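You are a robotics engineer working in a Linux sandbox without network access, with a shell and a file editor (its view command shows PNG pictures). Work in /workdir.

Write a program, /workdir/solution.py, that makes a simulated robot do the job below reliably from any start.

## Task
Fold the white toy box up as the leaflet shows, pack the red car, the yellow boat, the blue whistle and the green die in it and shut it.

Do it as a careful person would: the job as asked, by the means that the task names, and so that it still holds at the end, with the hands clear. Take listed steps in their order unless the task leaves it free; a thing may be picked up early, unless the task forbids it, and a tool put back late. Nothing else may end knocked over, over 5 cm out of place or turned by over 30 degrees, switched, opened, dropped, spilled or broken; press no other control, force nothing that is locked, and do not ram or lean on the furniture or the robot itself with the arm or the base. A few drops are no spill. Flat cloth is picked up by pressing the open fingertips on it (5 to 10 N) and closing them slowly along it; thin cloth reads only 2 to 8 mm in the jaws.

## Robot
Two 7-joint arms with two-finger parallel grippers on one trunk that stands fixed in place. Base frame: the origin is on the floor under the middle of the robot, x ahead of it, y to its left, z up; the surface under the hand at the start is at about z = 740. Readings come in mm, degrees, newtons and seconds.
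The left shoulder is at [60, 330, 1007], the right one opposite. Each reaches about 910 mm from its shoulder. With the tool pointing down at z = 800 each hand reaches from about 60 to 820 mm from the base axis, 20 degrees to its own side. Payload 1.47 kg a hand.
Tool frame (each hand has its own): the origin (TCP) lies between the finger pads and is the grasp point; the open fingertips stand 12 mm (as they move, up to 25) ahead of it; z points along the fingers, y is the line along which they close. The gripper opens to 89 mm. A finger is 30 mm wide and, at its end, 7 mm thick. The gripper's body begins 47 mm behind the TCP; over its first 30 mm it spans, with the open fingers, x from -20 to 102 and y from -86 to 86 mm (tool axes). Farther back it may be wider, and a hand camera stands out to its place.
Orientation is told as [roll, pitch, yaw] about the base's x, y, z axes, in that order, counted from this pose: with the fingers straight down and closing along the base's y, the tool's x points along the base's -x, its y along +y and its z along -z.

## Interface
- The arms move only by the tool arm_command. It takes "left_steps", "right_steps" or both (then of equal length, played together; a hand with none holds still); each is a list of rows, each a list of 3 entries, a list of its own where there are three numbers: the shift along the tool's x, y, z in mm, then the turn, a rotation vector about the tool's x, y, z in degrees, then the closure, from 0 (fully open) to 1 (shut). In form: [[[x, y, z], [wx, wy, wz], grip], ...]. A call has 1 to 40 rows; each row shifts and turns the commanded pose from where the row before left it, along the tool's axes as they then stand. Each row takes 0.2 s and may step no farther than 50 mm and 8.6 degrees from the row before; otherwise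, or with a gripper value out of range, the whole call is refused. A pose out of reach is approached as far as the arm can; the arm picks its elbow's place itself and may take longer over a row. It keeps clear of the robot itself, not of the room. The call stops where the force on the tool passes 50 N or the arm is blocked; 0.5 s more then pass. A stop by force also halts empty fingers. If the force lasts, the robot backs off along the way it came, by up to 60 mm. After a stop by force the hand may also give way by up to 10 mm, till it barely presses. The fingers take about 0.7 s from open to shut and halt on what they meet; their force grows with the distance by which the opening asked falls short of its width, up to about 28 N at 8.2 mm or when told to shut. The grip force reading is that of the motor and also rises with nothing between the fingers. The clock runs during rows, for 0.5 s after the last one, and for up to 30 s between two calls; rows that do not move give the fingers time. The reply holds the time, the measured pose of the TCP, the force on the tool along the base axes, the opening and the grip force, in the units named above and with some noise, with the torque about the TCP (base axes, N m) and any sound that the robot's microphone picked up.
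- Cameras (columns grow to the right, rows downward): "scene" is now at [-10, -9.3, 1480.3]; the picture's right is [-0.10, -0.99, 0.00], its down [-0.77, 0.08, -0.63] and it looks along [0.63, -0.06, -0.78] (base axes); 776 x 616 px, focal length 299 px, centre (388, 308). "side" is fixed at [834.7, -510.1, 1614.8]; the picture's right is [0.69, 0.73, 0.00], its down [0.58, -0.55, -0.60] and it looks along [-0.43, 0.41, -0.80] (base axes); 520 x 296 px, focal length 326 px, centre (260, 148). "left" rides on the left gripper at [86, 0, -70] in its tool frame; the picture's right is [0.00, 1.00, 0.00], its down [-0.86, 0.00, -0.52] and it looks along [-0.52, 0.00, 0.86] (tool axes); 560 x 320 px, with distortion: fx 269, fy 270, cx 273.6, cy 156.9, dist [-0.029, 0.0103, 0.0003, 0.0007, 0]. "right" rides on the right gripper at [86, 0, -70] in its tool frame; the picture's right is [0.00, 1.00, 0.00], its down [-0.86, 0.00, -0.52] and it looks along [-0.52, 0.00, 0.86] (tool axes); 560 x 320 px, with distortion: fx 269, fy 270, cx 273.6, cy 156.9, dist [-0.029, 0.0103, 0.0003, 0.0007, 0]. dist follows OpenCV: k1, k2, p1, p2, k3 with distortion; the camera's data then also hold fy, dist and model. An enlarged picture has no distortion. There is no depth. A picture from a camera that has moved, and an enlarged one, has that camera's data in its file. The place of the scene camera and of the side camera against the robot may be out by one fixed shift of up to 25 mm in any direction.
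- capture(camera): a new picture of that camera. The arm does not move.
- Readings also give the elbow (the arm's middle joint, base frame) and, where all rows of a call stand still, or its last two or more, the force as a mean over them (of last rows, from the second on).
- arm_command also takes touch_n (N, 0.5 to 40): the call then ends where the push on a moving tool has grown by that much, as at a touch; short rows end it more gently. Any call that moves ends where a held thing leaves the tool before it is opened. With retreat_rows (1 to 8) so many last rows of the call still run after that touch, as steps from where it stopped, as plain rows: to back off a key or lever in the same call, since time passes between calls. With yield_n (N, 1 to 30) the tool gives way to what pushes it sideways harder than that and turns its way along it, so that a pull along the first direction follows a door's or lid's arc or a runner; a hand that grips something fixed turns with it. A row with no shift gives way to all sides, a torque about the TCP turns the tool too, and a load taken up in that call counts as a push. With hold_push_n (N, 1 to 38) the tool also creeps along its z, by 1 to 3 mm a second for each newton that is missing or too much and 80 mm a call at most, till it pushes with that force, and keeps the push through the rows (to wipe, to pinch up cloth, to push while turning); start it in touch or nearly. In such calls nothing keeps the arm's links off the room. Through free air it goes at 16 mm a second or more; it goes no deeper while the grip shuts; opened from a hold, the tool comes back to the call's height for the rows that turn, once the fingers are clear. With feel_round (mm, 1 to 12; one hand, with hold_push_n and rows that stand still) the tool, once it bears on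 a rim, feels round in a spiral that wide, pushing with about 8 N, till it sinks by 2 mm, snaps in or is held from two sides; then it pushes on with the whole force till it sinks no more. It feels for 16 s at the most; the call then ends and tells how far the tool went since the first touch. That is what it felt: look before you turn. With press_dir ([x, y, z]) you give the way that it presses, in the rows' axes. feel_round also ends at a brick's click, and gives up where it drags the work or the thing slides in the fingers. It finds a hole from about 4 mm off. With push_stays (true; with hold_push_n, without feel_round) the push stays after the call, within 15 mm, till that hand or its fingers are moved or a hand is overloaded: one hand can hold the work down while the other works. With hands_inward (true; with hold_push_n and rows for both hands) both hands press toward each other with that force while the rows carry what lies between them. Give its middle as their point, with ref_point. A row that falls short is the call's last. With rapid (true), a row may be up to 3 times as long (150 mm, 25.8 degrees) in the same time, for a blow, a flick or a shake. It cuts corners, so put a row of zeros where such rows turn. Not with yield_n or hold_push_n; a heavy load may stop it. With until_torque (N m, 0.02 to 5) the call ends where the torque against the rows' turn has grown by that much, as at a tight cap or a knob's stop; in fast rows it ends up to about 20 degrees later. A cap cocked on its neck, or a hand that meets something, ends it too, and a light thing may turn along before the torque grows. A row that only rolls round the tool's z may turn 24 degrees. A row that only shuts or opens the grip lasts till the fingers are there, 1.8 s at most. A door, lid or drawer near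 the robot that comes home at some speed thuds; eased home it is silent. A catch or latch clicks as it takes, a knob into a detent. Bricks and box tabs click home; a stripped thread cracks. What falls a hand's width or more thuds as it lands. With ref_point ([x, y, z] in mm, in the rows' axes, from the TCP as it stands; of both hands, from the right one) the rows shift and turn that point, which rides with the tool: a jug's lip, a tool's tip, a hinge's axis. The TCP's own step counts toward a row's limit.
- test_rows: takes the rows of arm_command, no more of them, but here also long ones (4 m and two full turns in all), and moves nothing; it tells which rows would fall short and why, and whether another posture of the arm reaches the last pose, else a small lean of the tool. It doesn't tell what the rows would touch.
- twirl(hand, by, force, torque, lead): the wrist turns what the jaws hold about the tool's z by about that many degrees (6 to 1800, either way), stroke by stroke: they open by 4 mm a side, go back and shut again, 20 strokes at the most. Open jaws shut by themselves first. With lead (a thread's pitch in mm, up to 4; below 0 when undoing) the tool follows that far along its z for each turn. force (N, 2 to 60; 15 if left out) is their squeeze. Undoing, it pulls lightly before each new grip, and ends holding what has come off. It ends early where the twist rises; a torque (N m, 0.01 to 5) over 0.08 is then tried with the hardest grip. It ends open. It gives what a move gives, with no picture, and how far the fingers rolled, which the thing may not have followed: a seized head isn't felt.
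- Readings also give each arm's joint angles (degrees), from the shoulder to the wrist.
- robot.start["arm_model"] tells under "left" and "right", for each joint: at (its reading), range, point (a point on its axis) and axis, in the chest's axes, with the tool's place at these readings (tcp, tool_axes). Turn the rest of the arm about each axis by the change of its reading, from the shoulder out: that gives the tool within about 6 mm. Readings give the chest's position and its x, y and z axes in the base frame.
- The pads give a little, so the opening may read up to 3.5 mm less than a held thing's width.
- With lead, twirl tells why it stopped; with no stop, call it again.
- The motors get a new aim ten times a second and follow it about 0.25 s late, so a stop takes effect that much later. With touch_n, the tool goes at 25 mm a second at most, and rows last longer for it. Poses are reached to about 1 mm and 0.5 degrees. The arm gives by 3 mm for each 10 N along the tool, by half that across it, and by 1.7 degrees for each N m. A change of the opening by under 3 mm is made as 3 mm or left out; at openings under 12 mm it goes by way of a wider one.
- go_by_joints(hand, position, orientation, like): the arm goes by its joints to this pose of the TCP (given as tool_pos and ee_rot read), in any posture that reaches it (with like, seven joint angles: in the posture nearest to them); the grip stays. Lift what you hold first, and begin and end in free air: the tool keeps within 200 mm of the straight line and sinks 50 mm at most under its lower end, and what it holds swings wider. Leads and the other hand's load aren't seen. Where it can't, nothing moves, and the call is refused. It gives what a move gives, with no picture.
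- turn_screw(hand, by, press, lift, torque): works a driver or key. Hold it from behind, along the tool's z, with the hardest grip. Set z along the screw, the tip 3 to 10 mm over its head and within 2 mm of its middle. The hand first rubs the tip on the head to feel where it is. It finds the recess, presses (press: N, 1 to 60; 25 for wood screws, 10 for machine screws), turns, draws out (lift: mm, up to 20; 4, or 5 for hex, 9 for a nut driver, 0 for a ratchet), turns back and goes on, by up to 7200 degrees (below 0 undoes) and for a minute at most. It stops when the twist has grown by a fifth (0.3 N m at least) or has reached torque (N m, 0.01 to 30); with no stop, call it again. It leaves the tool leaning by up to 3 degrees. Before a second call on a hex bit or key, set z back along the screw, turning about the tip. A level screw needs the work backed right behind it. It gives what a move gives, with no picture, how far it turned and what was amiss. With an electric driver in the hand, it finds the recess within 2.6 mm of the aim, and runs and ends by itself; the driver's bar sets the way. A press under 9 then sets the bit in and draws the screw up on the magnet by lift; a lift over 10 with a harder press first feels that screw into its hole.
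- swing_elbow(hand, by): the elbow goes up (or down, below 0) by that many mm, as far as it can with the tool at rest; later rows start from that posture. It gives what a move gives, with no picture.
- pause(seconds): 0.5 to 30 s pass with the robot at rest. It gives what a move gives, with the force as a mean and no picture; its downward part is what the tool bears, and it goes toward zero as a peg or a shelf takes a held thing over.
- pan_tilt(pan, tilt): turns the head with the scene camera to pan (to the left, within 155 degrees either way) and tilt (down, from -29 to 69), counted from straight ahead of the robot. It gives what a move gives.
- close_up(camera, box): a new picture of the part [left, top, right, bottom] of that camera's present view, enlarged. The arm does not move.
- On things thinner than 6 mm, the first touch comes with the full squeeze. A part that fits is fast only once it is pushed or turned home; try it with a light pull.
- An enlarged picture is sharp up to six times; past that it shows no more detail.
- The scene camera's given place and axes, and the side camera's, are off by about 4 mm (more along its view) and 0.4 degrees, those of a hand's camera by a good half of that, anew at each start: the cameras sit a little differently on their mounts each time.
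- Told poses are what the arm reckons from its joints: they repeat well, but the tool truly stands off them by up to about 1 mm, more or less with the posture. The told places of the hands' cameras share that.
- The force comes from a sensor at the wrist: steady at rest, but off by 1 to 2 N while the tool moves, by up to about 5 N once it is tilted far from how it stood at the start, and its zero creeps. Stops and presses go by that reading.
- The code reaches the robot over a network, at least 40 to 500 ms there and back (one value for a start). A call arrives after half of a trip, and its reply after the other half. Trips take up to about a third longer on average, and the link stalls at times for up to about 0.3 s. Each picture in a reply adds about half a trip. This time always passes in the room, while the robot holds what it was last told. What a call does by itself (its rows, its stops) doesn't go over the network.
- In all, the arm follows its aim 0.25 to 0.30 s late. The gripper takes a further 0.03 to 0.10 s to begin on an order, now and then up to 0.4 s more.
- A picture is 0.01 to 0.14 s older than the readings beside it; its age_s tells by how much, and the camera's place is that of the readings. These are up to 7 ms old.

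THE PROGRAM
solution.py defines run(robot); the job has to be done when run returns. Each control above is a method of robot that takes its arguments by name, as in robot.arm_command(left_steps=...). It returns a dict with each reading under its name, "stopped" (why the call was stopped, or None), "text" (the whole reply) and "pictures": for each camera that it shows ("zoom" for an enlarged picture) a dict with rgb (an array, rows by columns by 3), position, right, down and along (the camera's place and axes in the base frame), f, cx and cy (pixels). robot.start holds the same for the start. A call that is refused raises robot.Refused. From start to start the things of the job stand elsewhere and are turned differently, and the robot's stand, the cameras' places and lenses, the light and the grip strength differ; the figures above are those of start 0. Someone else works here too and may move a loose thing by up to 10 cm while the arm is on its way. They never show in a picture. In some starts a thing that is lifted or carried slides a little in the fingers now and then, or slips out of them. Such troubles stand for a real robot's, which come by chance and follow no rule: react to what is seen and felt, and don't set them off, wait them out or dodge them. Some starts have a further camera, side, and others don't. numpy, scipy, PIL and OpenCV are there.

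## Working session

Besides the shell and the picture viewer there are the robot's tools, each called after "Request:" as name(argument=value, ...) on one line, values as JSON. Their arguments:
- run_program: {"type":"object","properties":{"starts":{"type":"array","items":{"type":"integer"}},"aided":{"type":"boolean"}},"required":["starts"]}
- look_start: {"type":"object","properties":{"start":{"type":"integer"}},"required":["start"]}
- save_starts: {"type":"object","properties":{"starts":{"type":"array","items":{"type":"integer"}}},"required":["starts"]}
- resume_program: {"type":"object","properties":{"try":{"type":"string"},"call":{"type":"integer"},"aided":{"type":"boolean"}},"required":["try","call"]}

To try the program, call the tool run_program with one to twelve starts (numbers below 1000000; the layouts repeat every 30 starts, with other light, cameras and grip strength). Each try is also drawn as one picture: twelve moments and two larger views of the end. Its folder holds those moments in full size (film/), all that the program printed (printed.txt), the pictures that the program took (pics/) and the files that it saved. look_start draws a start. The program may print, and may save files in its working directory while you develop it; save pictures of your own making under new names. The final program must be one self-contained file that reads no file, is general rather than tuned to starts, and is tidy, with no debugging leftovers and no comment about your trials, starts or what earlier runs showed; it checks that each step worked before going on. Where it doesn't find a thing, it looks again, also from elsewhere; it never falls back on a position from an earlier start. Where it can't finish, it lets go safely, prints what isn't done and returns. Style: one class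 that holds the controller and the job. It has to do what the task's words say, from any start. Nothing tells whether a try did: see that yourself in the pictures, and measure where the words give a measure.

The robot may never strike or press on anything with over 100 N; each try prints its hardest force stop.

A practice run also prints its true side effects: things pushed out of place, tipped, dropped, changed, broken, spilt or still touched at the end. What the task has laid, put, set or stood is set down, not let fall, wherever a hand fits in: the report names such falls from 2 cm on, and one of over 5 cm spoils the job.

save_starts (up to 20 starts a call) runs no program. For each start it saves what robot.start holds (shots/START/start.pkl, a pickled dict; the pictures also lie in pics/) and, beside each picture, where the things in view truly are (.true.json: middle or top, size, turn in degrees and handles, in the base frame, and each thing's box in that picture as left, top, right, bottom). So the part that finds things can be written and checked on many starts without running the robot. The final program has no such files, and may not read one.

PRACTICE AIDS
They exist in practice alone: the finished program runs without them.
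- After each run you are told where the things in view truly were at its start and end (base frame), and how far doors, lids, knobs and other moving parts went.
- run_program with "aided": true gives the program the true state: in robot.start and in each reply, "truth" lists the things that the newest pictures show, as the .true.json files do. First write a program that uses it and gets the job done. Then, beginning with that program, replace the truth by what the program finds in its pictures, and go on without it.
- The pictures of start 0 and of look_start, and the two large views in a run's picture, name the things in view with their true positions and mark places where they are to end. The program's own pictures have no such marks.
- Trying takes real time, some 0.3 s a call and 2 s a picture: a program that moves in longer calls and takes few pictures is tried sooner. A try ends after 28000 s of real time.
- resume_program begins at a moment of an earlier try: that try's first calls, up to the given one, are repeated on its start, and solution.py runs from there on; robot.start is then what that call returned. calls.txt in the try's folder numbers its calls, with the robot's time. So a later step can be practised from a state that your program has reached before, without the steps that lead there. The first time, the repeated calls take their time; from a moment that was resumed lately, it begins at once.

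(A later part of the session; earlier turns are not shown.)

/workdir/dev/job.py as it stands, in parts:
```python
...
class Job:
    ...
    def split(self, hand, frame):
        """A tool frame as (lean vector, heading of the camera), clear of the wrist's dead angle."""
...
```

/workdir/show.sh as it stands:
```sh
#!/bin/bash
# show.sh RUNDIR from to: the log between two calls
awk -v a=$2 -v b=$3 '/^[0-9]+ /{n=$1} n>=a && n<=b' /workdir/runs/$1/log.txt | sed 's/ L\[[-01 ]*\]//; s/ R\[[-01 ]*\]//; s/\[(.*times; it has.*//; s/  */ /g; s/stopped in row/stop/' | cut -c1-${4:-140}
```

```bash
cd /workdir && sed -n 900,1222p dev/job.py; cat dev/aid.py
```

```text
            if angle < 10:
                self.press(hand, 3)
            self.push(hand, inward, PRY, [np.zeros(3)] * 9)
            if self.ride_up(hand, inward, length, idle, self.tip(hand)[2] - (start[2] - self.table - 3)):
                return
            self.settle(hand)
            self.move(hand, (np.r_[start[:2], self.tip(hand)[2] + 4] - inward * 3, frame, 0.0),
                      (start + 4 * UP, frame, 0.0), (start, frame, 0.0), speed=80)
        raise Trouble("a panel keeps slipping off the finger")

    def ride_up(self, hand, inward, length, idle, ground):
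        """Follow the arc of a panel's edge with a steady push. False if the edge slips off."""
        while True:
            force, height = self.force(hand) - idle, max(self.tip(hand)[2] - ground, 0)
            if height > 0.62 * length:
                return -force @ inward > 1.5
            if -force @ inward < 2:
                return False
            heights = height + (np.linspace(0, min(9, 0.68 * length - height), 5) if height > 1 else np.array([0, 2.5]))
            runs = np.sqrt(length ** 2 - height ** 2) - np.sqrt(length ** 2 - heights ** 2)
            firmer = np.clip(0.3 * (PRY * (1 - height / length) + force @ inward), -1.5, 1.5) + (0.2 * force[2] * inward[0] if height <= 1 else 0)
            tip, frame, width = self.aimed(hand)
            self.move(hand, *[(tip + (z - height) * UP + (run + firmer) * inward, frame, width)
                              for z, run in zip(heights[1:], runs[1:])], speed=30, loose=40)

    def pry(self, hand, crease, inward, length, camera, angle):
        """Raise a low panel past upright."""
        frame = tool_frame(camera)
        self.lift_edge(hand, crease, inward, length, frame, angle)
        self.move(hand, *[(crease - inward * (FINGER + length * cos(t)) + UP * (length * sin(t) - 5), frame, 0.0)
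                          for t in (58, 70, 82, 94, 104)], speed=50, loose=15)
        self.move(hand, (crease - inward * (0.45 * length + FINGER) + UP * (length - 8), frame, 0.0),
                  (crease - inward * (length + FINGER) + UP * 0.65 * length, frame, 0.0), speed=100, loose=15)
        self.settle(hand)

    def overfold(self, hand, hinge, inward, length, camera, angle, seconds):
        """Sweep a raised panel over to `angle` and hold it there, so that it stays upright."""
        frame = tool_frame(camera)
        radius = length - 12

        def touching(t, r):
            return hinge - inward * (r * cos(t) + sin(t) + FINGER) + UP * (1 + r * sin(t) - cos(t)), frame, 0.0

        start = (hinge - inward * (length + FINGER) + UP * 0.35 * length, frame, 0.0)
        arc = [(hinge - inward * (FINGER + 7) + UP * (radius - 12), frame, 0.0), touching(115, radius - 7)]
        arc += [touching(t, radius) for t in np.linspace(132, angle, 3)]
        self.move(hand, start, *arc, speed=60, loose=15)
        self.wait(seconds)
        self.move(hand, *arc[-2::-1], start, speed=80)

    def fold_panel(self, hand, now, crease, inward, length, camera, angle, seconds=8):
        """Fold a panel that stands at `now` degrees, by way of `angle`, so that it stays upright."""
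        if now < 40:
            self.pry(hand, crease, inward, length, camera, now)
        else:
            self.travel(hand, crease - inward * (length + FINGER) + UP * 0.35 * length, tool_frame(camera), 0.0)
        self.overfold(hand, crease, inward, length, camera, angle + 5 * (now > 70), seconds)

    def fold_side(self, side):
        name, sign = side + " side", SIDES[side]

        def attempt():
            holder = HANDS[int(self.across[1] < 0)] if side == "near" else self.lid_hand
            worker, end = HANDS[holder == "left"], self.outward(holder) @ self.along
            if -8 < self.at(sign * 138.3, -20 * end)[0] - self.edge < 15 and self.box[name] < 10:
                self.hold_down(holder, 0, 50, lean=0, newtons=10)
                self.push(holder, -UP, 10, [np.array([-4.0, 0, 0])] * 9)
                self.pressed[holder] = np.zeros(3)
                return self.set_box({**self.box, "x": self.box["x"] - 26})
            self.hold_down(holder, -sign * 50, 40 * end)
            self.fold_panel(worker, self.box[name], self.at(sign * 86, -20 * end), -sign * self.across, 52.3, self.across, 152)
            self.box.update(zip(family(name), (88.0, -12.0, -12.0)))

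        self.crease(82, attempt, name, loose=family(name)[1:])

    def fold_ear(self, hand, side, end, now):
        """Sweep an ear that stands at `now` degrees in about its upright crease and hold it there."""
        frame = tool_frame(self.across)

        def touching(t):
            a, b = 86 - 38 * sin(t) + 16 * cos(t), 69.7 + 38 * cos(t) + 16 * sin(t)
            return self.at(side * a, end * b, 14), frame, 0.0

        self.travel(hand, *touching(min(now - 20, -30)))
        self.move(hand, *[touching(t) for t in np.linspace(-10, 153 if now < 70 else 160, 12)], speed=70)
        self.wait(8)
        self.move(hand, *[touching(t) for t in (125, 105, 85, 62)], speed=100)
        self.shift(hand, 60 * UP)

    def fold_ears(self, which, end):
        holder, worker = (self.front_hand, self.lid_hand)[::end]
        ears = {"%s %s ear" % (side, which): sign for side, sign in SIDES.items()}

        def attempt():
            self.hold_down(holder, 0, -end * 45, lean=20, newtons=12)
            for name, sign in ears.items():
                if self.box[name] < 86:
                    self.fold_ear(worker, sign, end, self.box[name])
                    self.box[name] = 90.0

        self.crease(85, attempt, *ears)

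    def front_point(self, out, z):
        return self.at(0, -72 - out, z)

    def raise_front(self):
        """Stand the inner wall up, pinch it and carry it over the front crease, which raises the front wall."""
        hand = self.front_hand
        self.fold_panel(hand, self.box["wall top"] + self.box["inner wall"], self.front_point(54, 0), self.along, 54, -self.along, 140, 2)
        self.box.update({"wall top": 45.0, "inner wall": 45.0})
        frame = tool_frame(self.across)
        self.travel(hand, self.front_point(58, 26), frame, 44.0)
        self.move(hand, (self.front_point(55, 26), frame, 0.0), speed=60)
        self.move(hand, *[(self.front_point(55 * cos(t), 23 + 55.5 * sin(t)), frame, 0.0) for t in range(10, 91, 10)], speed=40, loose=15)
        self.wait(5)
        self.move(hand, *[(self.front_point(55 * cos(t), 23 + 55.5 * sin(t)), frame, 0.0) for t in (80, 70, 60)], speed=60, loose=15)
        self.jaws(hand, 40.0)
        self.shift(hand, 45 * UP)

    def roll_over(self):
        hand = self.front_hand

        def straddle(out, z, lean, width):
            frame = tool_frame(self.across, -self.along, lean)
            gap = frame[:, 1] * np.sign(frame[:, 1] @ -self.along)
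            return self.front_point(out, z) + 20 * self.across + gap * width / 2, frame, width

        self.travel(hand, *straddle(75, 72, 0, 40))
        self.move(hand, *[straddle(*p) for p in [(10, 72, 15, 40), (-15, 68, 25, 40), (-30, 60, 25, 37), (-32, 52, 22, 37)]], speed=40)
        for p in [(-31.5, 45, 16, 37), (-31, 38, 10, 33.5), (-30, 30, 5, 33.5), (-28, 22, 0, 30), (-24, 17, 0, 26)]:
            self.move(hand, straddle(*p), speed=40, loose=25)
        self.withdraw(self.lid_hand)
        for p in [(-18, 15, 0, 20), (-10, 16, 0, 14)]:
            self.move(hand, straddle(*p), speed=30, loose=25)

    def lock_front(self):
        """With the double wall between the fingers, press on its top with the palm till the tabs click home."""
        hand = self.front_hand
        frame = tool_frame(self.across, -self.across, 45)
        self.move(hand, (self.at(25, -69.5, 32), frame, 14.0), speed=50)
        self.move(hand, (self.at(25, -69.5, 21), frame, 14.0), speed=30, loose=15)
        for width, newtons in [(5, 12), (5, 36), (9, 38), (16, 4), (0, 4), (4, 20), (7, 38), (10, 38)]:
            self.width[hand] = width
            self.push(hand, -UP, newtons, [np.zeros(3)] * 14)
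            if self.clicks >= 2:
                break
        self.width[hand] = 22.0
        self.push(hand, -UP, 30, [np.zeros(3)] * 8)
        self.shift(hand, 50 * UP, loose=40)

    def fold_front(self):
        walls = ("front wall", "wall top", "inner wall")
        self.clicks = 0

        def attempt():
            self.hold_down(self.lid_hand, 0, 48)
            if self.box["front wall"] < 35:
                self.raise_front()
            self.box.update(zip(walls, (52.0, 50.0, 50.0)))
            self.roll_over()
            self.box.update(dict.fromkeys(family("floor")[1:], 89.5))
            self.lock_front()

        def done():
            self.locate(*walls, guesses=[(90, 90, 90)] if self.clicks >= 2 else [(0, 0, 0), (0, 40, 40), (52, 50, 50), (90, 90, 90)])
            return self.clicks >= 2

        self.achieve("the front wall's tabs have not clicked into their slots", attempt, done)

    def swing_tray(self, *angles):
        """Take the tray by its near wall and turn it about the back crease through these angles."""
        hand = self.lid_hand

        def swung(t, width, back=0.0):
            spin = turn(np.cross(UP, self.along), t)
            frame = spin @ tool_frame(-self.along, -self.along, 25)
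            return self.at(-86, 72, 0.8) + spin @ (UP * 27 - self.along * 82) - back * frame[:, 2], frame, width

        now = self.box["floor"]
        self.travel(hand, *swung(now, 30.0, 55))
        self.move(hand, swung(now, 30.0), speed=80)
        self.pinch(hand)
        for angle in angles:
            self.move(hand, *[swung(t, 0.0) for t in np.linspace(now, angle, int(abs(angle - now) / 8) + 2)[1:]], speed=50, loose=15)
            now = angle
            self.tuck_elbow(hand)
            if angle >= 90:
                self.wait(12)
        self.jaws(hand, 24.0)
        self.move(hand, swung(now, 24.0, 60))

    def fold_back(self):
        """Fold the back crease. The tray is the part that rises, so the lid's flaps stay on the table to be pried up."""
        self.slide_box(10)

        def attempt():
            self.swing_tray(50, 60, 70, 80, 91, 42)
            self.box.update({"floor": 44.0, "back wall": 0.0})

        def done():
            self.locate("floor", "back wall")
            return self.box["floor"] > 30 and self.box["back wall"] < 4

        self.achieve("the back crease does not stay folded", attempt, done)

    def fold_wing(self, side):
        name, sign = side + " wing", SIDES[side]

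        def attempt():
            self.hold_down(self.front_hand, -sign * 45, 168, lean=20)
            self.fold_panel(self.lid_hand, self.box[name], self.at(sign * 82.5, 212), -sign * self.across, 45, self.across, 148)
            self.box[name] = 88.0

        self.crease(84, attempt, name)

    def fold_flap(self):
        def attempt():
            self.hold_down(self.front_hand, 0, 164, lean=20)
            self.fold_panel(self.lid_hand, self.box["flap"], self.at(0, 261.1), -self.along, 44.4, self.along, 150)
            self.box["flap"] = 88.0

        self.crease(84, attempt, "flap")

    def stand_tray(self):
        """Lower the tray onto the table, which raises the lid."""
        def attempt():
            self.swing_tray(0)
            self.box.update({"back wall": self.box["floor"] - 5, "floor": 0.0})

        def done():
            self.locate("floor", "back wall")
            return self.box["floor"] < 5

        self.achieve("the tray does not stand on the table", attempt, done)

    def pushing_lid(self, wall, lid, radius):
        """Pose of the finger behind the lid, `radius` from its crease, with the back wall and the lid at these angles."""
        t = wall + lid
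        frame = tool_frame(self.along, self.along, np.clip((180 - t) / 2, 0, 20))
        out, normal = self.along * cos(t) + UP * sin(t), self.along * sin(t) - UP * cos(t)
        hinge = self.at(0, 72 + 52.1 * cos(wall), 0.8 + 52.1 * sin(wall))
        corner = hinge + 137 * out + (137 - radius) * frame[:, 2] if t < 70 else hinge + radius * out
        return corner + 0.8 * normal + FINGER * frame[:, 0] - 20 * self.across, frame, 0.0

    def shut_lid(self):
        """Swing the lid over while a fingertip on the front wall holds the box and guides the flap in; then press it home."""
        worker, holder = self.lid_hand, self.front_hand
        wall, lid = self.box["back wall"], self.box["lid"]
        if lid < 20:
            way = [(t, 0, 112) for t in range(20, 81, 15)] + [(90, t, 112) for t in range(5, 51, 15)]
        else:
            # A lid that is already bent is pushed low down, so that the back wall stands up before the wings come down.
            way = [(wall - 10, lid, 35), (70, 35, 30), (90, 30, 30), (90, 42, 60), (90, 52, 95)]
        way += [(90, t, 112) for t in range(56, 81, 6)]
        frame = tool_frame(-self.along, -self.along, 20)
        self.travel(holder, self.at(20, -64, 59) + FINGER * frame[:, 0], frame, 0.0)
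        self.pressed[holder] = self.press(holder, 20)
        tip, frame, width = self.pushing_lid(*way[0])
        self.travel(worker, tip + 25 * self.along, frame, width)
        self.move(worker, *[self.pushing_lid(*state) for state in way], speed=70)
        self.withdraw(holder)
        self.move(worker, self.pushing_lid(90, 85, 118), self.pushing_lid(90, 89, 128), speed=30)
        self.press_lid()

    def press_lid(self):
        """From just over the lid's front edge, press till the flap is in to its end."""
        hand = self.lid_hand
        self.shift(hand, (self.table + 46.5 - self.aimed(hand)[0][2]) * UP, speed=20, loose=12)
        self.wait(15)
        self.shift(hand, 25 * UP, speed=20)
        self.wait(5)

    def shut(self):
        def attempt():
            if self.lid_gap() > 15:
                return self.shut_lid()
            self.travel(self.lid_hand, self.at(0, -52, 75), tool_frame(self.across), 0.0)
            self.press_lid()

        def done():
            self.locate("back wall", "lid", guesses=[(88, 91), (48, 48), (42, 24), (36, 0)])
            return self.lid_gap() < 4

        self.achieve("the lid is not shut", attempt, done)

    def lid_gap(self):
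        """How far the lid's front edge stands above the front wall."""
        if self.box["back wall"] < 75:
            return np.inf
        return 52.1 * (sin(self.box["back wall"]) - 1) + 137 * sin(self.box["back wall"] + self.box["lid"])

    # ------------------------------------------------------------ the job
    def place_blank(self):
        self.make_room(self.work_place())
        self.fold_side("near")
        self.slide_box()

    def steps(self):
        return [("find the blank and the toys", self.survey),
                ("fold up the near side", self.place_blank),
                ("fold up the far side", lambda: self.fold_side("far")),
                ("fold in the front ears", lambda: self.fold_ears("front", -1)),
                ("fold in the back ears", lambda: self.fold_ears("back", 1)),
                ("fold and lock the front wall", self.fold_front),
                ("fold up the back wall and lid", self.fold_back),
                ("fold the lid's flap", self.fold_flap),
                *[("fold the %s wing" % side, lambda side=side: self.fold_wing(side)) for side in SIDES],
                ("stand the box on its floor", self.stand_tray),
                *[("pack the " + name, lambda name=name: self.pack(name)) for name in TOYS],
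                ("see that all toys are still in the box", lambda: [self.pack(name) for name in TOYS]),
                ("shut the lid", self.shut)]

    def run(self):
        steps, setbacks = self.steps(), 0
        while steps and setbacks < 3:
            try:
                steps[0][1]()
                steps.pop(0)
            except Trouble as trouble:
                print("Could not %s: %s" % (steps[0][0], trouble))
                setbacks += 1
                self.let_go()
        print("Not done: " + "; ".join(name for name, _ in steps) if steps else "The box is folded, packed and shut.")


np.set_printoptions(precision=1, suppress=True, linewidth=220)
SHORT={'right side':'Rs','left side':'Ls','front wall':'fw','wall top':'top','inner wall':'in','back wall':'bw','lid':'lid','lid flap':'flap','left lid wing':'Lw','right lid wing':'Rw','left front ear':'Lfe','right front ear':'Rfe','left back ear':'Lbe','right back ear':'Rbe'}
MINE={'floor':'tilt','front wall':'fw','wall top':'top','inner wall':'in','back wall':'bw','lid':'lid','flap':'flap','near side':'ns','far side':'fs','near front ear':'nfe','far front ear':'ffe','near back ear':'nbe','far back ear':'fbe','near wing':'nw','far wing':'fw_'}
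KEEP=('table','mount','gains','toys','box','edge','clicks','aim','width','pressed')
import pickle,base64,zlib,os
class Aid(Job):
    """dev: the job with a log; the truth is only printed, never used"""
    def __init__(s,robot):
        s.T={}; s.n=0; s.shown={}; s.sup=0
        super().__init__(robot); s.note(robot.start)
    def note(s,r):
        for t in r.get('truth') or []: s.T[t['name'].replace('white toy box ','')]=t
    def call(s,control,**a):
        r=super().call(control,**a); s.n+=1; s.note(r)
        extra=[(k[:40],str(r[k])[:120]) for k in r if k not in ('stopped','text','truth','pictures','clock','chest position','chest axes','head pan, tilt') and not k.startswith(('left_','right_')) and 'joints allow' not in k and not k.startswith('stop')]
        hs=[h for h in HANDS if h+'_steps' in a or a.get('hand')==h]
        txt=''
        for h in hs:
            t=s.tip(h)
            if hasattr(s,'centre'): t=np.array([(t-s.centre)@v for v in (s.across,s.along,UP)])
            txt+=' %s%s w%.1f e%.0f'%(h[0],t,s.state[h+'_gripper_width'],abs(s.state[h+'_elbow'][1]))
        ch={SHORT[k]:t['now'] for k,t in s.T.items() if 'now' in t and abs(t['now']-s.shown.get(k,0))>.9}
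        for k,t in s.T.items():
            if 'now' in t and SHORT[k] in ch: s.shown[k]=t['now']
        b=s.T.get('white toy box'); bt=''
        if b and (b['centre'],b['yaw'],b['tilt'])!=s.shown.get('box'): s.shown['box']=(b['centre'],b['yaw'],b['tilt']); bt='box%s %.0f/%.0f'%(np.array(b['centre']).astype(int),b['yaw'],b['tilt'])
        if control not in('capture','close_up') or ch or bt:
            print('%d %.0fs%s%s L%s R%s'%(s.n,s.state['clock'],'' if control=='arm_command' else ' '+control,txt,s.force('left').round().astype(int),s.force('right').round().astype(int)),' '.join('%s=%.0f'%kv for kv in ch.items()),bt,(r.get('stopped') or '')[:70],extra or '')
        return r
    def angles(s):
        print('ANGLES',' '.join('%s=%.1f'%(SHORT[k],s.T[k]['now']) for k in SHORT if k in s.T))
    def support(s,picture,model):
        v=super().support(picture,model)
        if 1:
            b=s.T.get('white toy box'); err=''
            if b and model['floor']<5: err='err%s'%np.array([model['x']-b['centre'][0],model['y']-b['centre'][1],(model['yaw']-90-b['yaw']+180)%360-180])
            print('  SEE %d %s %.2f'%(s.n,picture['camera'],v),np.array([model[k] for k in POSE]),err,' '.join('%s=%.0f'%(MINE[k],model[k]) for k in PANELS if abs(model[k])>2))
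            im=picture['rgb'].copy(); e=s.edges(picture,model,1.5)
            for q,w in zip(e['pixel'],e['strength']): cv2.circle(im,tuple(((q-.5)*16).astype(int)),24,(0,200,0) if w>.5 else (255,0,0),-1,cv2.LINE_AA,4)
            cv2.imwrite('fit%03d.jpg'%s.n,im[:,:,::-1])
        return v
    def sighting(s,picture,name,near,radius):
        bl=s.toy_blobs(picture,name,near[:2]-radius,near[:2]+radius,1.0); t=s.T.get(name)
        if bl: print('  TOY %d %s %s misfit %s'%(s.n,picture['camera'],name,' '.join('%.2f'%b[0] for b in bl[:2])),bl[0][1][:2],'' if not t else 'err%s'%np.r_[bl[0][1][:2]-t['centre'][:2],(heading(bl[0][2])-t['yaw']+90)%180-90])
        else: print('  TOY none',name)
        return super().sighting(picture,name,near,radius)
    def save(s,i):
        d={k:v for k,v in s.__dict__.items() if k not in('robot','state','T','shown','n','span') and not k.startswith('rim')}
        d['overview']={k:(v*0 if k in('rgb','white') else v) for k,v in s.overview.items()}
        d['grid']=None; d['room']=s.room.clip(0,250).astype(np.uint8)
        open('state%02d.txt'%i,'w').write(base64.b64encode(zlib.compress(pickle.dumps(d))).decode())
    def load(s,text):
        s.__dict__.update(pickle.loads(zlib.decompress(base64.b64decode(text)))); s.grid=s.ground((100,-700),(1100,700),4.0); s.room=s.room.astype(np.float32)
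    def steps(s):
        def wrap(i,name,step):
            def go():
                print('STEP %d at call %d, %.0fs: %s'%(i,s.n,s.state['clock'],name),flush=True); step(); s.save(i+1)
                if i==0:
                    print('  table %.1f edge %.0f mount'%(s.table,s.edge),np.array([s.mount[k] for k in MOUNT]),'goal',s.work_place())
                    cv2.imwrite('room.png',s.room.clip(0,255).astype(np.uint8)[::-1,::-1])
            return name,go
        return [wrap(i,*st) for i,st in enumerate(super().steps()) if s.span[0]<=i<=s.span[1]]
    def play(s,first=0,last=99):
        s.span=(first,last); s.run()


def staged(robot,body):
    """dev: log to a file so that the reply stays short"""
    import contextlib,traceback
    with open('log.txt','w') as f, contextlib.redirect_stdout(f):
        j=Aid(robot)
        try: body(j)
        except Exception:
            print(traceback.format_exc()[-700:])
            try: j.box_picture(j.box)
            except Exception: pass
        j.angles()
    print(''.join(open('log.txt').readlines()[-2:]))
def run(robot): staged(robot,body)
```

```bash
cd /workdir && ./show.sh 061_start7 420 470 200 | sed "s/\[('hardest.*//"; ls runs/061_start7 | head -100 | tr '\n' ' '; ls runs/061_start7/film
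```

```text
420 748s l[-32.6 38.6 94.9] w31.9 e255 
421 750s l[-32.5 39.1 229.3] w31.9 e274 
422 753s go_by_joints l[-112. -261.5 279.8] w31.9 e335 
 TOY 424 scene green die misfit 0.21 [484. 16.7] err[ 1. -0.3 0. ]
STEP 15 at call 424, 753s: see that all toys are still in the box
 TOY 426 scene red car misfit 0.15 [546. 76.6] err[-1. -0.4 0. ]
 TOY 428 scene yellow boat misfit 0.18 [479. 76.] err[-4. -1. 0.]
 TOY 430 scene blue whistle misfit 0.20 [546.2 23.1] err[-3.8 -1.9 14. ]
 TOY 432 scene green die misfit 0.21 [484. 16.6] err[ 1. -0.4 0. ]
STEP 16 at call 432, 753s: shut the lid
 SEE 433 scene 0.83 [515.1 53.7 270.8] err[0.1 0.7 0.8] fw=89 top=93 in=90 bw=91 lid=88 flap=89 ns=92 nfe=90 nbe=88 nw=88 fs=91 ffe=90 fbe=87 fw_=87
 SEE 433 scene 0.66 [514.9 53.2 270.7] err[-0.1 0.2 0.7] fw=89 top=93 in=90 bw=34 lid=56 flap=89 ns=92 nfe=90 nbe=88 nw=88 fs=91 ffe=90 fbe=87 fw_=87
 SEE 433 scene 0.60 [514.9 53.3 270.7] err[-0.1 0.3 0.7] fw=89 top=93 in=90 bw=34 lid=35 flap=89 ns=92 nfe=90 nbe=88 nw=88 fs=91 ffe=90 fbe=87 fw_=87
 SEE 433 scene 0.93 [514.8 53.3 270.6] err[-0.2 0.3 0.6] fw=89 top=93 in=90 bw=34 flap=89 ns=92 nfe=90 nbe=88 nw=88 fs=91 ffe=90 fbe=87 fw_=87
 SEE 433 scene 0.93 [514.8 53.3 270.6] err[-0.2 0.3 0.6] fw=89 top=93 in=90 bw=34 flap=89 ns=92 nfe=90 nbe=88 nw=88 fs=91 ffe=90 fbe=87 fw_=87
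434 759s go_by_joints l[ 20.5 -78.1 228.9] w31.9 e317 
435 762s l[ 19.4 -78.3 53.6] w0.0 e310 
436 763s l[ 19.6 -78.1 50.9] w0.0 e311 L[-4 0 18] 
437 765s go_by_joints r[-20.2 280.9 228.7] w36.3 e331 L[-4 0 18] 
438 768s r[-19.5 279.4 35.9] w0.0 e316 L[-4 0 18] 
439 775s r[-15.9 -8.5 147.8] w0.0 e259 L[-2 1 4] R[2 0 3] Rw=84 lid=36 box[517 55 755] -180/11 stop 33 (right hand): the force on the tool passed its limit 
Trying again: the right hand did not get there: stop 33 (right hand): the force on the tool passed its limit at 62 N (the readings are from after the stop); the commanded pose is now the measured one
440 777s r[-15.6 -7.5 148.2] w12.0 e260 L[-1 1 4] R[ 2 -1 2] box[515 54 755] 179/11 
441 778s r[-17.1 14. 200.6] w12.0 e276 L[-1 -1 5] lid=25 box[515 53 753] 179/9 
442 779s r[-16.7 13.7 225.6] w12.0 e279 Rbe=90 Lbe=89 box[515 52 741] 179/0 
443 782s go_by_joints r[-119. 366.1 279.7] w12.0 e334 
444 783s l[ 21.7 -86.8 64.4] w0.0 e312 
445 785s l[ 22.5 -87.7 228.5] w0.0 e317 
446 788s go_by_joints l[-112.3 -261.8 279.8] w0.0 e335 lid=14 
 SEE 447 scene 0.67 [515.3 57.9 269.2] err[0.3 5.9 0.2] fw=89 top=93 in=90 bw=85 lid=94 flap=89 ns=92 nfe=90 nbe=88 nw=88 fs=91 ffe=90 fbe=87 fw_=87
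 SEE 447 scene 0.68 [514.8 52.3 269.1] err[-0.2 0.3 0.1] fw=89 top=93 in=90 bw=41 lid=47 flap=89 ns=92 nfe=90 nbe=88 nw=88 fs=91 ffe=90 fbe=87 fw_=87
 SEE 447 scene 0.68 [514.8 52.5 269.1] err[-0.2 0.5 0.1] fw=89 top=93 in=90 bw=34 lid=30 flap=89 ns=92 nfe=90 nbe=88 nw=88 fs=91 ffe=90 fbe=87 fw_=87
 SEE 447 scene 0.93 [514.8 52.5 269.1] err[-0.2 0.5 0.1] fw=89 top=93 in=90 bw=34 lid=14 flap=89 ns=92 nfe=90 nbe=88 nw=88 fs=91 ffe=90 fbe=87 fw_=87
 SEE 447 scene 0.93 [514.8 52.5 269.1] err[-0.2 0.5 0.1] fw=89 top=93 in=90 bw=34 lid=14 flap=89 ns=92 nfe=90 nbe=88 nw=88 fs=91 ffe=90 fbe=87 fw_=87
448 792s go_by_joints l[ 20.4 -76.9 248.4] w0.0 e317 
449 794s l[ 19.9 -80.1 52.9] w0.0 e310 
450 795s l[ 20.7 -79.2 50.2] w0.0 e311 L[-4 0 18] 
451 798s go_by_joints r[-19.8 280.3 248. ] w12.0 e332 L[-3 0 18] 
452 800s r[-19.8 280.7 35.8] w0.0 e318 L[-3 0 18] 
453 808s r[-16.5 -6.2 146.3] w0.0 e259 L[-2 2 5] R[ 1 -1 4] Rw=80 in=91 lid=36 top=89 box[517 54 753] 179/10 stop 33 (right hand): the force on the tool passed its limit 
Trying again: the right hand did not get there: stop 33 (right hand): the force on the tool passed its limit at 65 N (the readings are from after the stop); the commanded pose is now the measured one
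454 810s r[-16.2 -6.6 147.6] w11.5 e259 L[0 1 4] R[ 1 -1 2] box[517 53 754] 178/10 
455 811s r[-17.8 14.5 198.8] w12.0 e275 L[ 0 -1 4] lid=26 box[516 52 751] 178/8 
456 812s r[-17.7 13.1 244.5] w12.0 e280 Rs=89 bw=36 box[516 52 741] 178/0 
457 815s go_by_joints r[-109.4 367.7 280.1] w12.0 e335 
458 816s l[ 22.5 -87.9 63.7] w0.0 e312 
459 818s l[ 22.7 -88.5 247.3] w0.0 e317 
460 820s go_by_joints l[-118.8 -258.8 280.3] w0.0 e335 lid=15 
 SEE 461 scene 0.69 [516.7 57.2 268.3] err[0.7 5.2 0.3] fw=89 top=93 in=90 bw=85 lid=94 flap=89 ns=92 nfe=90 nbe=88 nw=88 fs=91 ffe=90 fbe=87 fw_=87
 SEE 461 scene 0.67 [516.3 51.7 268.1] err[ 0.3 -0.3 0.1] fw=89 top=93 in=90 bw=42 lid=50 flap=89 ns=92 nfe=90 nbe=88 nw=88 fs=91 ffe=90 fbe=87 fw_=87
 SEE 461 scene 0.69 [516.4 51.8 268.2] err[ 0.4 -0.2 0.2] fw=89 top=93 in=90 bw=35 lid=31 flap=89 ns=92 nfe=90 nbe=88 nw=88 fs=91 ffe=90 fbe=87 fw_=87
 SEE 461 scene 0.90 [516.3 51.8 268.2] err[ 0.3 -0.2 0.2] fw=89 top=93 in=90 bw=36 lid=15 flap=89 ns=92 nfe=90 nbe=88 nw=88 fs=91 ffe=90 fbe=87 fw_=87
 SEE 461 scene 0.90 [516.3 51.8 268.2] err[ 0.3 -0.2 0.2] fw=89 top=93 in=90 bw=36 lid=15 flap=89 ns=92 nfe=90 nbe=88 nw=88 fs=91 ffe=90 fbe=87 fw_=87
462 824s go_by_joints l[ 19.9 -77.4 251.4] w0.0 e316 
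463 827s l[ 20.2 -79.1 53.2] w0.0 e309 
464 828s l[ 20.7 -78.7 50.6] w0.0 e310 L[-4 0 18] box[517 52 741] 178/0 
465 830s go_by_joints r[-19.8 280.3 251.2] w12.0 e327 L[-4 0 18] 
466 833s r[-20.4 280.6 36.3] w0.0 e323 L[-4 0 18] 
467 840s r[-14.8 -9.3 147.3] w0.0 e265 L[-2 1 4] R[ 2 -1 3] in=92 lid=37 top=88 box[520 54 754] 178/11 stop 33 (right hand): the force on the tool passed its limit 
Trying again: the right hand did not get there: stop 33 (right hand): the force on the tool passed its limit at 66 N (the readings are from after the stop); the commanded pose is now the measured one
468 842s r[-14.2 -8.7 148.4] w12.0 e265 L[-1 1 4] R[ 2 -1 2] box[518 53 755] 177/11 
469 844s r[-16.2 11.5 199.2] w12.0 e279 L[ 0 -1 4] lid=26 box[518 52 753] 177/9 
470 845s r[-17.1 11.2 247.2] w12.0 e284 box[518 51 741] 177/0 
calls.txt film film.png fit004.jpg fit013.jpg fit017.jpg fit021.jpg fit026.jpg fit030.jpg fit032.jpg fit067.jpg fit072.jpg fit094.jpg fit095.jpg fit104.jpg fit112.jpg fit113.jpg fit118.jpg fit138.jpg fit139.jpg fit144.jpg fit163.jpg fit164.jpg fit169.jpg fit188.jpg fit189.jpg fit194.jpg fit243.jpg fit244.jpg fit245.jpg fit261.jpg fit262.jpg fit267.jpg fit287.jpg fit288.jpg fit292.jpg fit312.jpg fit313.jpg fit318.jpg fit337.jpg fit338.jpg fit348.jpg fit351.jpg fit370.jpg fit389.jpg fit408.jpg fit433.jpg fit447.jpg fit461.jpg fit475.jpg fit492.jpg fit493.jpg fit506.jpg fit520.jpg fit534.jpg fit552.jpg log.txt pics printed.txt room.png solution.py state01.txt state02.txt state03.txt state04.txt state05.txt state06.txt state07.txt state08.txt state09.txt state10.txt state11.txt state12.txt state13.txt state14.txt state15.txt state16.txt state17.txt 00_0s.png
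01_57s.png
02_104s.png
03_180s.png
04_334s.png
05_515s.png
06_654s.png
07_727s.png
08_754s.png
09_754s.png
10_946s.png
11_1065s.png
```

```bash
cd /workdir && ./show.sh 061_start17 448 502 200 | sed "s/\[('hardest.*//"
```

```text
448 806s l[-33.5 39.6 92.1] w31.9 e233 
449 807s l[-34. 39.4 228.9] w31.9 e257 
450 811s go_by_joints l[-113.7 365.2 280.7] w31.9 e335 
 TOY 452 scene green die misfit 0.19 [480. -7.7] err[ 4. 0.3 -90. ]
STEP 15 at call 452, 811s: see that all toys are still in the box
 TOY 454 scene red car misfit 0.16 [540.1 -78.1] err[-1.9 0.9 -1. ]
 TOY 456 scene yellow boat misfit 0.17 [473. -75.6] err[-5. 1.4 -2. ]
 TOY 458 scene blue whistle misfit 0.22 [537.9 -19.7] err[-4.1 -1.7 8. ]
 TOY 460 scene green die misfit 0.19 [480.7 -7.9] err[ 4.7 0.1 -90. ]
STEP 16 at call 460, 811s: shut the lid
 SEE 461 scene 0.88 [509.4 -53.8 89. ] err[-0.6 0.2 0. ] fw=90 top=93 in=90 bw=91 lid=88 flap=88 ns=93 nfe=90 nbe=88 nw=87 fs=90 ffe=90 fbe=87 fw_=88
 SEE 461 scene 0.66 [509.2 -53.5 89. ] err[-0.8 0.5 0. ] fw=90 top=93 in=90 bw=33 lid=58 flap=88 ns=93 nfe=90 nbe=88 nw=87 fs=90 ffe=90 fbe=87 fw_=88
 SEE 461 scene 0.61 [509.2 -53.5 89.2] err[-0.8 0.5 0.2] fw=90 top=93 in=90 bw=39 lid=30 flap=88 ns=93 nfe=90 nbe=88 nw=87 fs=90 ffe=90 fbe=87 fw_=88
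 SEE 461 scene 0.95 [509.2 -53.6 89.2] err[-0.8 0.4 0.2] fw=90 top=93 in=90 bw=34 flap=88 ns=93 nfe=90 nbe=88 nw=87 fs=90 ffe=90 fbe=87 fw_=88
 SEE 461 scene 0.95 [509.2 -53.6 89.2] err[-0.8 0.4 0.2] fw=90 top=93 in=90 bw=34 flap=88 ns=93 nfe=90 nbe=88 nw=87 fs=90 ffe=90 fbe=87 fw_=88
462 817s go_by_joints r[ 20.1 -78. 230.2] w35.7 e317 
463 820s r[ 19.7 -78. 53.6] w0.0 e311 
464 821s r[ 19.8 -77.4 50.9] w0.0 e311 R[-5 0 19] box[510 -53 741] -1/0 
465 824s go_by_joints l[-19.9 280.7 230.1] w31.9 e327 R[-4 0 19] box[511 -53 741] -1/0 
466 826s l[-20.3 280.2 35.9] w0.0 e324 R[-4 0 19] 
467 833s l[-15.4 -6. 147.2] w0.0 e268 L[2 1 3] R[-3 -2 5] lid=36 Lw=82 Lfe=91 box[513 -55 753] -1/10 stop 32 (left hand): the force on the tool passed its limit 
Trying again: the left hand did not get there: stop 32 (left hand): the force on the tool passed its limit at 64 N (the readings are from after the stop); the commanded pose is now the measured one
468 835s l[-15.3 -4.6 147.7] w11.5 e269 L[1 3 2] R[-1 -1 4] box[512 -54 753] 0/10 
469 836s l[-17. 16.6 199.6] w12.0 e283 L[1 2 0] R[0 1 4] lid=25 Lfe=90 box[512 -54 750] 0/7 
470 837s l[-17.3 16.9 226. ] w12.0 e286 Lbe=89 Ls=90 Rbe=90 box[512 -53 741] 0/0 
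471 840s go_by_joints l[-114.3 364.9 280.7] w12.0 e335 bw=37 
472 842s r[ 21.9 -86. 64.1] w0.0 e312 
473 843s r[ 22.2 -86.7 229.9] w0.0 e317 
474 846s go_by_joints r[-105.7 -261.3 280.1] w0.0 e335 lid=14 
 SEE 475 scene 0.69 [511.4 -59. 89.6] err[-0.6 -6. -0.4] fw=90 top=93 in=90 bw=85 lid=94 flap=88 ns=93 nfe=90 nbe=88 nw=87 fs=90 ffe=90 fbe=87 fw_=88
 SEE 475 scene 0.61 [511.1 -53.2 89.7] err[-0.9 -0.2 -0.3] fw=90 top=93 in=90 bw=47 lid=41 flap=88 ns=93 nfe=90 nbe=88 nw=87 fs=90 ffe=90 fbe=87 fw_=88
 SEE 475 scene 0.68 [511.1 -53.3 89.7] err[-0.9 -0.3 -0.3] fw=90 top=93 in=90 bw=36 lid=30 flap=88 ns=93 nfe=90 nbe=88 nw=87 fs=90 ffe=90 fbe=87 fw_=88
 SEE 475 scene 0.95 [511.1 -53.3 89.8] err[-0.9 -0.3 -0.2] fw=90 top=93 in=90 bw=36 lid=15 flap=88 ns=93 nfe=90 nbe=88 nw=87 fs=90 ffe=90 fbe=87 fw_=88
 SEE 475 scene 0.95 [511.1 -53.3 89.8] err[-0.9 -0.3 -0.2] fw=90 top=93 in=90 bw=36 lid=15 flap=88 ns=93 nfe=90 nbe=88 nw=87 fs=90 ffe=90 fbe=87 fw_=88
476 850s go_by_joints r[ 20.4 -77.7 252.8] w0.0 e317 
477 853s r[ 20. -77.9 53.4] w0.0 e320 
478 854s r[ 20.2 -78.1 50.9] w0.0 e321 R[-4 0 19] box[513 -53 741] 0/0 
479 856s go_by_joints l[-20.1 280.7 252.8] w12.0 e339 R[-2 0 18] 
480 859s l[-19.4 279.5 35.1] w0.0 e308 R[-2 0 19] 
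481 866s l[-15.4 -10.1 147.4] w0.0 e249 L[3 2 3] R[-4 -3 5] lid=36 in=91 Lw=79 top=88 Lfe=91 box[514 -55 756] 0/12 stop 33 (left hand): the force on the tool passed its limit 
Trying again: the left hand did not get there: stop 33 (left hand): the force on the tool passed its limit at 65 N (the readings are from after the stop); the commanded pose is now the measured one
482 868s l[-15. -9.4 148.3] w12.0 e249 L[1 2 2] R[-2 -2 4] Lfe=90 box[513 -54 756] 1/12 
483 870s l[-17.9 10.9 199.4] w12.0 e269 R[-1 0 3] lid=26 box[513 -53 754] 1/10 
484 871s l[-17.5 10.5 248.1] w12.0 e276 L[0 2 0] Ls=89 box[513 -51 741] 1/0 
485 874s go_by_joints l[-112.5 366.4 280.1] w12.0 e335 
486 875s r[ 22. -86.5 63.6] w0.0 e321 
487 877s r[ 22.7 -87.5 252.7] w0.0 e318 
488 880s go_by_joints r[-110.2 -260.8 279.6] w0.0 e331 lid=14 
 SEE 489 scene 0.69 [511.8 -57. 90.8] err[-1.2 -6. -0.2] fw=90 top=93 in=90 bw=85 lid=94 flap=88 ns=93 nfe=90 nbe=88 nw=87 fs=90 ffe=90 fbe=87 fw_=88
 SEE 489 scene 0.65 [511.4 -51.2 90.9] err[-1.6 -0.2 -0.1] fw=90 top=93 in=90 bw=36 lid=54 flap=88 ns=93 nfe=90 nbe=88 nw=87 fs=90 ffe=90 fbe=87 fw_=88
 SEE 489 scene 0.67 [511.4 -51.4 90.9] err[-1.6 -0.4 -0.1] fw=90 top=93 in=90 bw=36 lid=31 flap=88 ns=93 nfe=90 nbe=88 nw=87 fs=90 ffe=90 fbe=87 fw_=88
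 SEE 489 scene 0.91 [511.4 -51.4 90.9] err[-1.6 -0.4 -0.1] fw=90 top=93 in=90 bw=36 lid=15 flap=88 ns=93 nfe=90 nbe=88 nw=87 fs=90 ffe=90 fbe=87 fw_=88
 SEE 489 scene 0.91 [511.4 -51.4 90.9] err[-1.6 -0.4 -0.1] fw=90 top=93 in=90 bw=36 lid=15 flap=88 ns=93 nfe=90 nbe=88 nw=87 fs=90 ffe=90 fbe=87 fw_=88
490 884s go_by_joints r[ 19.3 -77.9 252.2] w0.0 e317 
491 886s r[ 21. -77.7 53.5] w0.0 e319 
492 888s r[ 21.3 -77.6 51. ] w0.0 e320 R[-5 0 19] 
493 890s go_by_joints l[-19.8 280.1 252.6] w12.0 e333 L[0 2 0] R[-4 -1 19] 
494 893s l[-21.4 280.1 35.2] w0.0 e317 L[0 2 0] R[-4 -1 19] 
495 900s l[-16. -8.6 146.8] w0.0 e261 L[2 2 4] R[-3 -2 4] lid=37 in=92 top=87 Lfe=91 box[515 -53 755] 1/11 stop 33 (left hand): the force on the tool passed its limit 
Trying again: the left hand did not get there: stop 33 (left hand): the force on the tool passed its limit at 64 N (the readings are from after the stop); the commanded pose is now the measured one
496 902s l[-15.9 -7.3 147.6] w11.5 e262 L[0 3 2] R[-2 -2 5] box[515 -53 754] 2/11 
497 904s l[-17.2 12.5 198.9] w12.0 e277 R[0 1 4] lid=26 Lfe=90 box[515 -52 751] 2/8 
498 904s l[-17.7 12.2 246.5] w12.0 e283 box[515 -52 741] 2/0 
499 908s go_by_joints l[-105.9 366.4 280.5] w12.0 e334 
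500 909s r[ 24.4 -86.1 64.3] w0.0 e320 
501 910s r[ 24. -87.7 251. ] w0.0 e318 
502 913s go_by_joints r[-115.1 -260.5 280.4] w0.0 e332 lid=15 
 SEE 503 scene 0.69 [514.2 -57.5 91.1] err[-0.8 -5.5 -0.9] fw=90 top=93 in=90 bw=85 lid=94 flap=88 ns=93 nfe=90 nbe=88 nw=87 fs=90 ffe=90 fbe=87 fw_=88
 SEE 503 scene 0.63 [513.8 -51.7 91.3] err[-1.2 0.3 -0.7] fw=90 top=93 in=90 bw=45 lid=47 flap=88 ns=93 nfe=90 nbe=88 nw=87 fs=90 ffe=90 fbe=87 fw_=88
 SEE 503 scene 0.67 [513.8 -51.8 91.3] err[-1.2 0.2 -0.7] fw=90 top=93 in=90 bw=36 lid=32 flap=88 ns=93 nfe=90 nbe=88 nw=87 fs=90 ffe=90 fbe=87 fw_=88
 SEE 503 scene 0.69 [513.8 -51.9 91.2] err[-1.2 0.1 -0.8] fw=90 top=93 in=90 bw=48 lid=-14 flap=88 ns=93 nfe=90 nbe=88 nw=87 fs=90 ffe=90 fbe=87 fw_=88
 SEE 503 scene 0.69 [514.2 -57.5 91.1] err[-0.8 -5.5 -0.9] fw=90 top=93 in=90 bw=85 lid=94 flap=88 ns=93 nfe=90 nbe=88 nw=87 fs=90 ffe=90 fbe=87 fw_=88
The box is folded, packed and shut.
ANGLES Rs=89.2 Ls=89.1 fw=89.5 top=86.7 in=92.5 bw=36.7 lid=15.1 flap=87.8 Lw=78.2 Rw=87.1 Lfe=89.6 Rfe=89.6 Lbe=89.4 Rbe=89.6
```

```bash
cd /workdir && cat > /tmp/w.py <<'EOF'
import re,glob,sys
for d in sorted(glob.glob('runs/0[56]*')):
    try: L=open(d+'/log.txt').read().split('\n')
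    except: continue
    st={}; out=None
    for i,l in enumerate(L):
        if re.match(r'\d+ \d+s',l):
            for k,v in re.findall(r' (\w+)=(-?\d+)',l): st[k]=int(v)
        if l.startswith('STEP') and 'shut the lid' in l:
            out=dict(st); 
    if out:
        fin=[l for l in L if l.startswith('ANGLES')]
        print(d[5:],{k:out.get(k) for k in ('Lw','Rw','Ls','Rs','Lbe','Rbe','bw','flap')}, re.findall(r'(?:bw|lid|Lw|Rw|Ls|Rs)=[\d.-]+',fin[-1]) if fin else '')
EOF
python3 /tmp/w.py
```

```text
058_start4 {'Lw': 89, 'Rw': 87, 'Ls': 90, 'Rs': 89, 'Lbe': 88, 'Rbe': 86, 'bw': 36, 'flap': 89} ['Rs=89.6', 'Ls=90.2', 'bw=90.3', 'lid=91.5', 'Lw=89.2', 'Rw=88.0']
059_start0 {'Lw': 87, 'Rw': 87, 'Ls': 89, 'Rs': 90, 'Lbe': 87, 'Rbe': 87, 'bw': 36, 'flap': 89} ['Rs=90.2', 'Ls=89.2', 'bw=90.5', 'lid=91.6', 'Lw=88.0', 'Rw=88.1']
059_start2 {'Lw': 87, 'Rw': 90, 'Ls': 89, 'Rs': 89, 'Lbe': 87, 'Rbe': 87, 'bw': 36, 'flap': 88} ['Rs=90.0', 'Ls=89.5', 'bw=90.3', 'lid=92.6', 'Lw=88.0', 'Rw=90.0']
059_start5 {'Lw': 87, 'Rw': 87, 'Ls': 89, 'Rs': 89, 'Lbe': 89, 'Rbe': 92, 'bw': 90, 'flap': 89} ['Rs=89.5', 'Ls=89.3', 'bw=90.4', 'lid=48.3', 'Lw=86.8', 'Rw=86.8']
059_start6 {'Lw': 89, 'Rw': 87, 'Ls': 89, 'Rs': 89, 'Lbe': 88, 'Rbe': 87, 'bw': 36, 'flap': 88} ['Rs=90.1', 'Ls=89.5', 'bw=90.5', 'lid=91.6', 'Lw=88.6', 'Rw=88.1']
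059_start8 {'Lw': 88, 'Rw': 91, 'Ls': 89, 'Rs': 91, 'Lbe': 87, 'Rbe': 89, 'bw': 90, 'flap': 89} ['Rs=90.8', 'Ls=89.1', 'bw=90.5', 'lid=50.2', 'Lw=87.9', 'Rw=90.6']
061_start1 {'Lw': 87, 'Rw': 87, 'Ls': 89, 'Rs': 90, 'Lbe': 86, 'Rbe': 87, 'bw': 36, 'flap': 88} ['Rs=90.2', 'Ls=89.3', 'bw=36.0', 'lid=91.0', 'Lw=88.0', 'Rw=88.1']
061_start10 {'Lw': 87, 'Rw': 87, 'Ls': 89, 'Rs': 89, 'Lbe': 86, 'Rbe': 86, 'bw': 38, 'flap': 89} ['Rs=89.8', 'Ls=89.8', 'bw=44.3', 'lid=36.0', 'Lw=87.4', 'Rw=87.1']
061_start15 {'Lw': 87, 'Rw': 86, 'Ls': 89, 'Rs': 89, 'Lbe': 87, 'Rbe': 87, 'bw': 37, 'flap': 89} ['Rs=89.7', 'Ls=89.4', 'bw=90.3', 'lid=91.3', 'Lw=88.0', 'Rw=88.0']
061_start17 {'Lw': 85, 'Rw': 87, 'Ls': 91, 'Rs': 89, 'Lbe': 88, 'Rbe': 88, 'bw': 35, 'flap': 88} ['Rs=89.2', 'Ls=89.1', 'bw=36.7', 'lid=15.1', 'Lw=78.2', 'Rw=87.1']
061_start19 {'Lw': 87, 'Rw': 87, 'Ls': 89, 'Rs': 89, 'Lbe': 87, 'Rbe': 87, 'bw': 36, 'flap': 89} ['Rs=89.9', 'Ls=89.4', 'bw=90.2', 'lid=94.1', 'Lw=88.1', 'Rw=88.1']
061_start5 {'Lw': 86, 'Rw': 86, 'Ls': 89, 'Rs': 89, 'Lbe': 86, 'Rbe': 87, 'bw': 34, 'flap': 89} ['Rs=89.8', 'Ls=89.2', 'bw=34.1', 'lid=90.5', 'Lw=88.0', 'Rw=88.0']
061_start7 {'Lw': 87, 'Rw': 80, 'Ls': 90, 'Rs': 89, 'Lbe': 89, 'Rbe': 90, 'bw': 4, 'flap': 89} ['Rs=89.1', 'Ls=90.0', 'bw=3.5', 'lid=14.5', 'Lw=86.6', 'Rw=77.9']
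061_start8 {'Lw': 89, 'Rw': 88, 'Ls': 89, 'Rs': 90, 'Lbe': 90, 'Rbe': 90, 'bw': 88, 'flap': 90} ['Rs=89.9', 'Ls=89.6', 'bw=87.4', 'lid=87.7', 'Lw=89.0', 'Rw=88.1']
061_start9 {'Lw': 87, 'Rw': 87, 'Ls': 90, 'Rs': 89, 'Lbe': 87, 'Rbe': 86, 'bw': 36, 'flap': 89} ['Rs=89.4', 'Ls=90.1', 'bw=36.2', 'lid=90.7', 'Lw=88.1', 'Rw=88.0']
```

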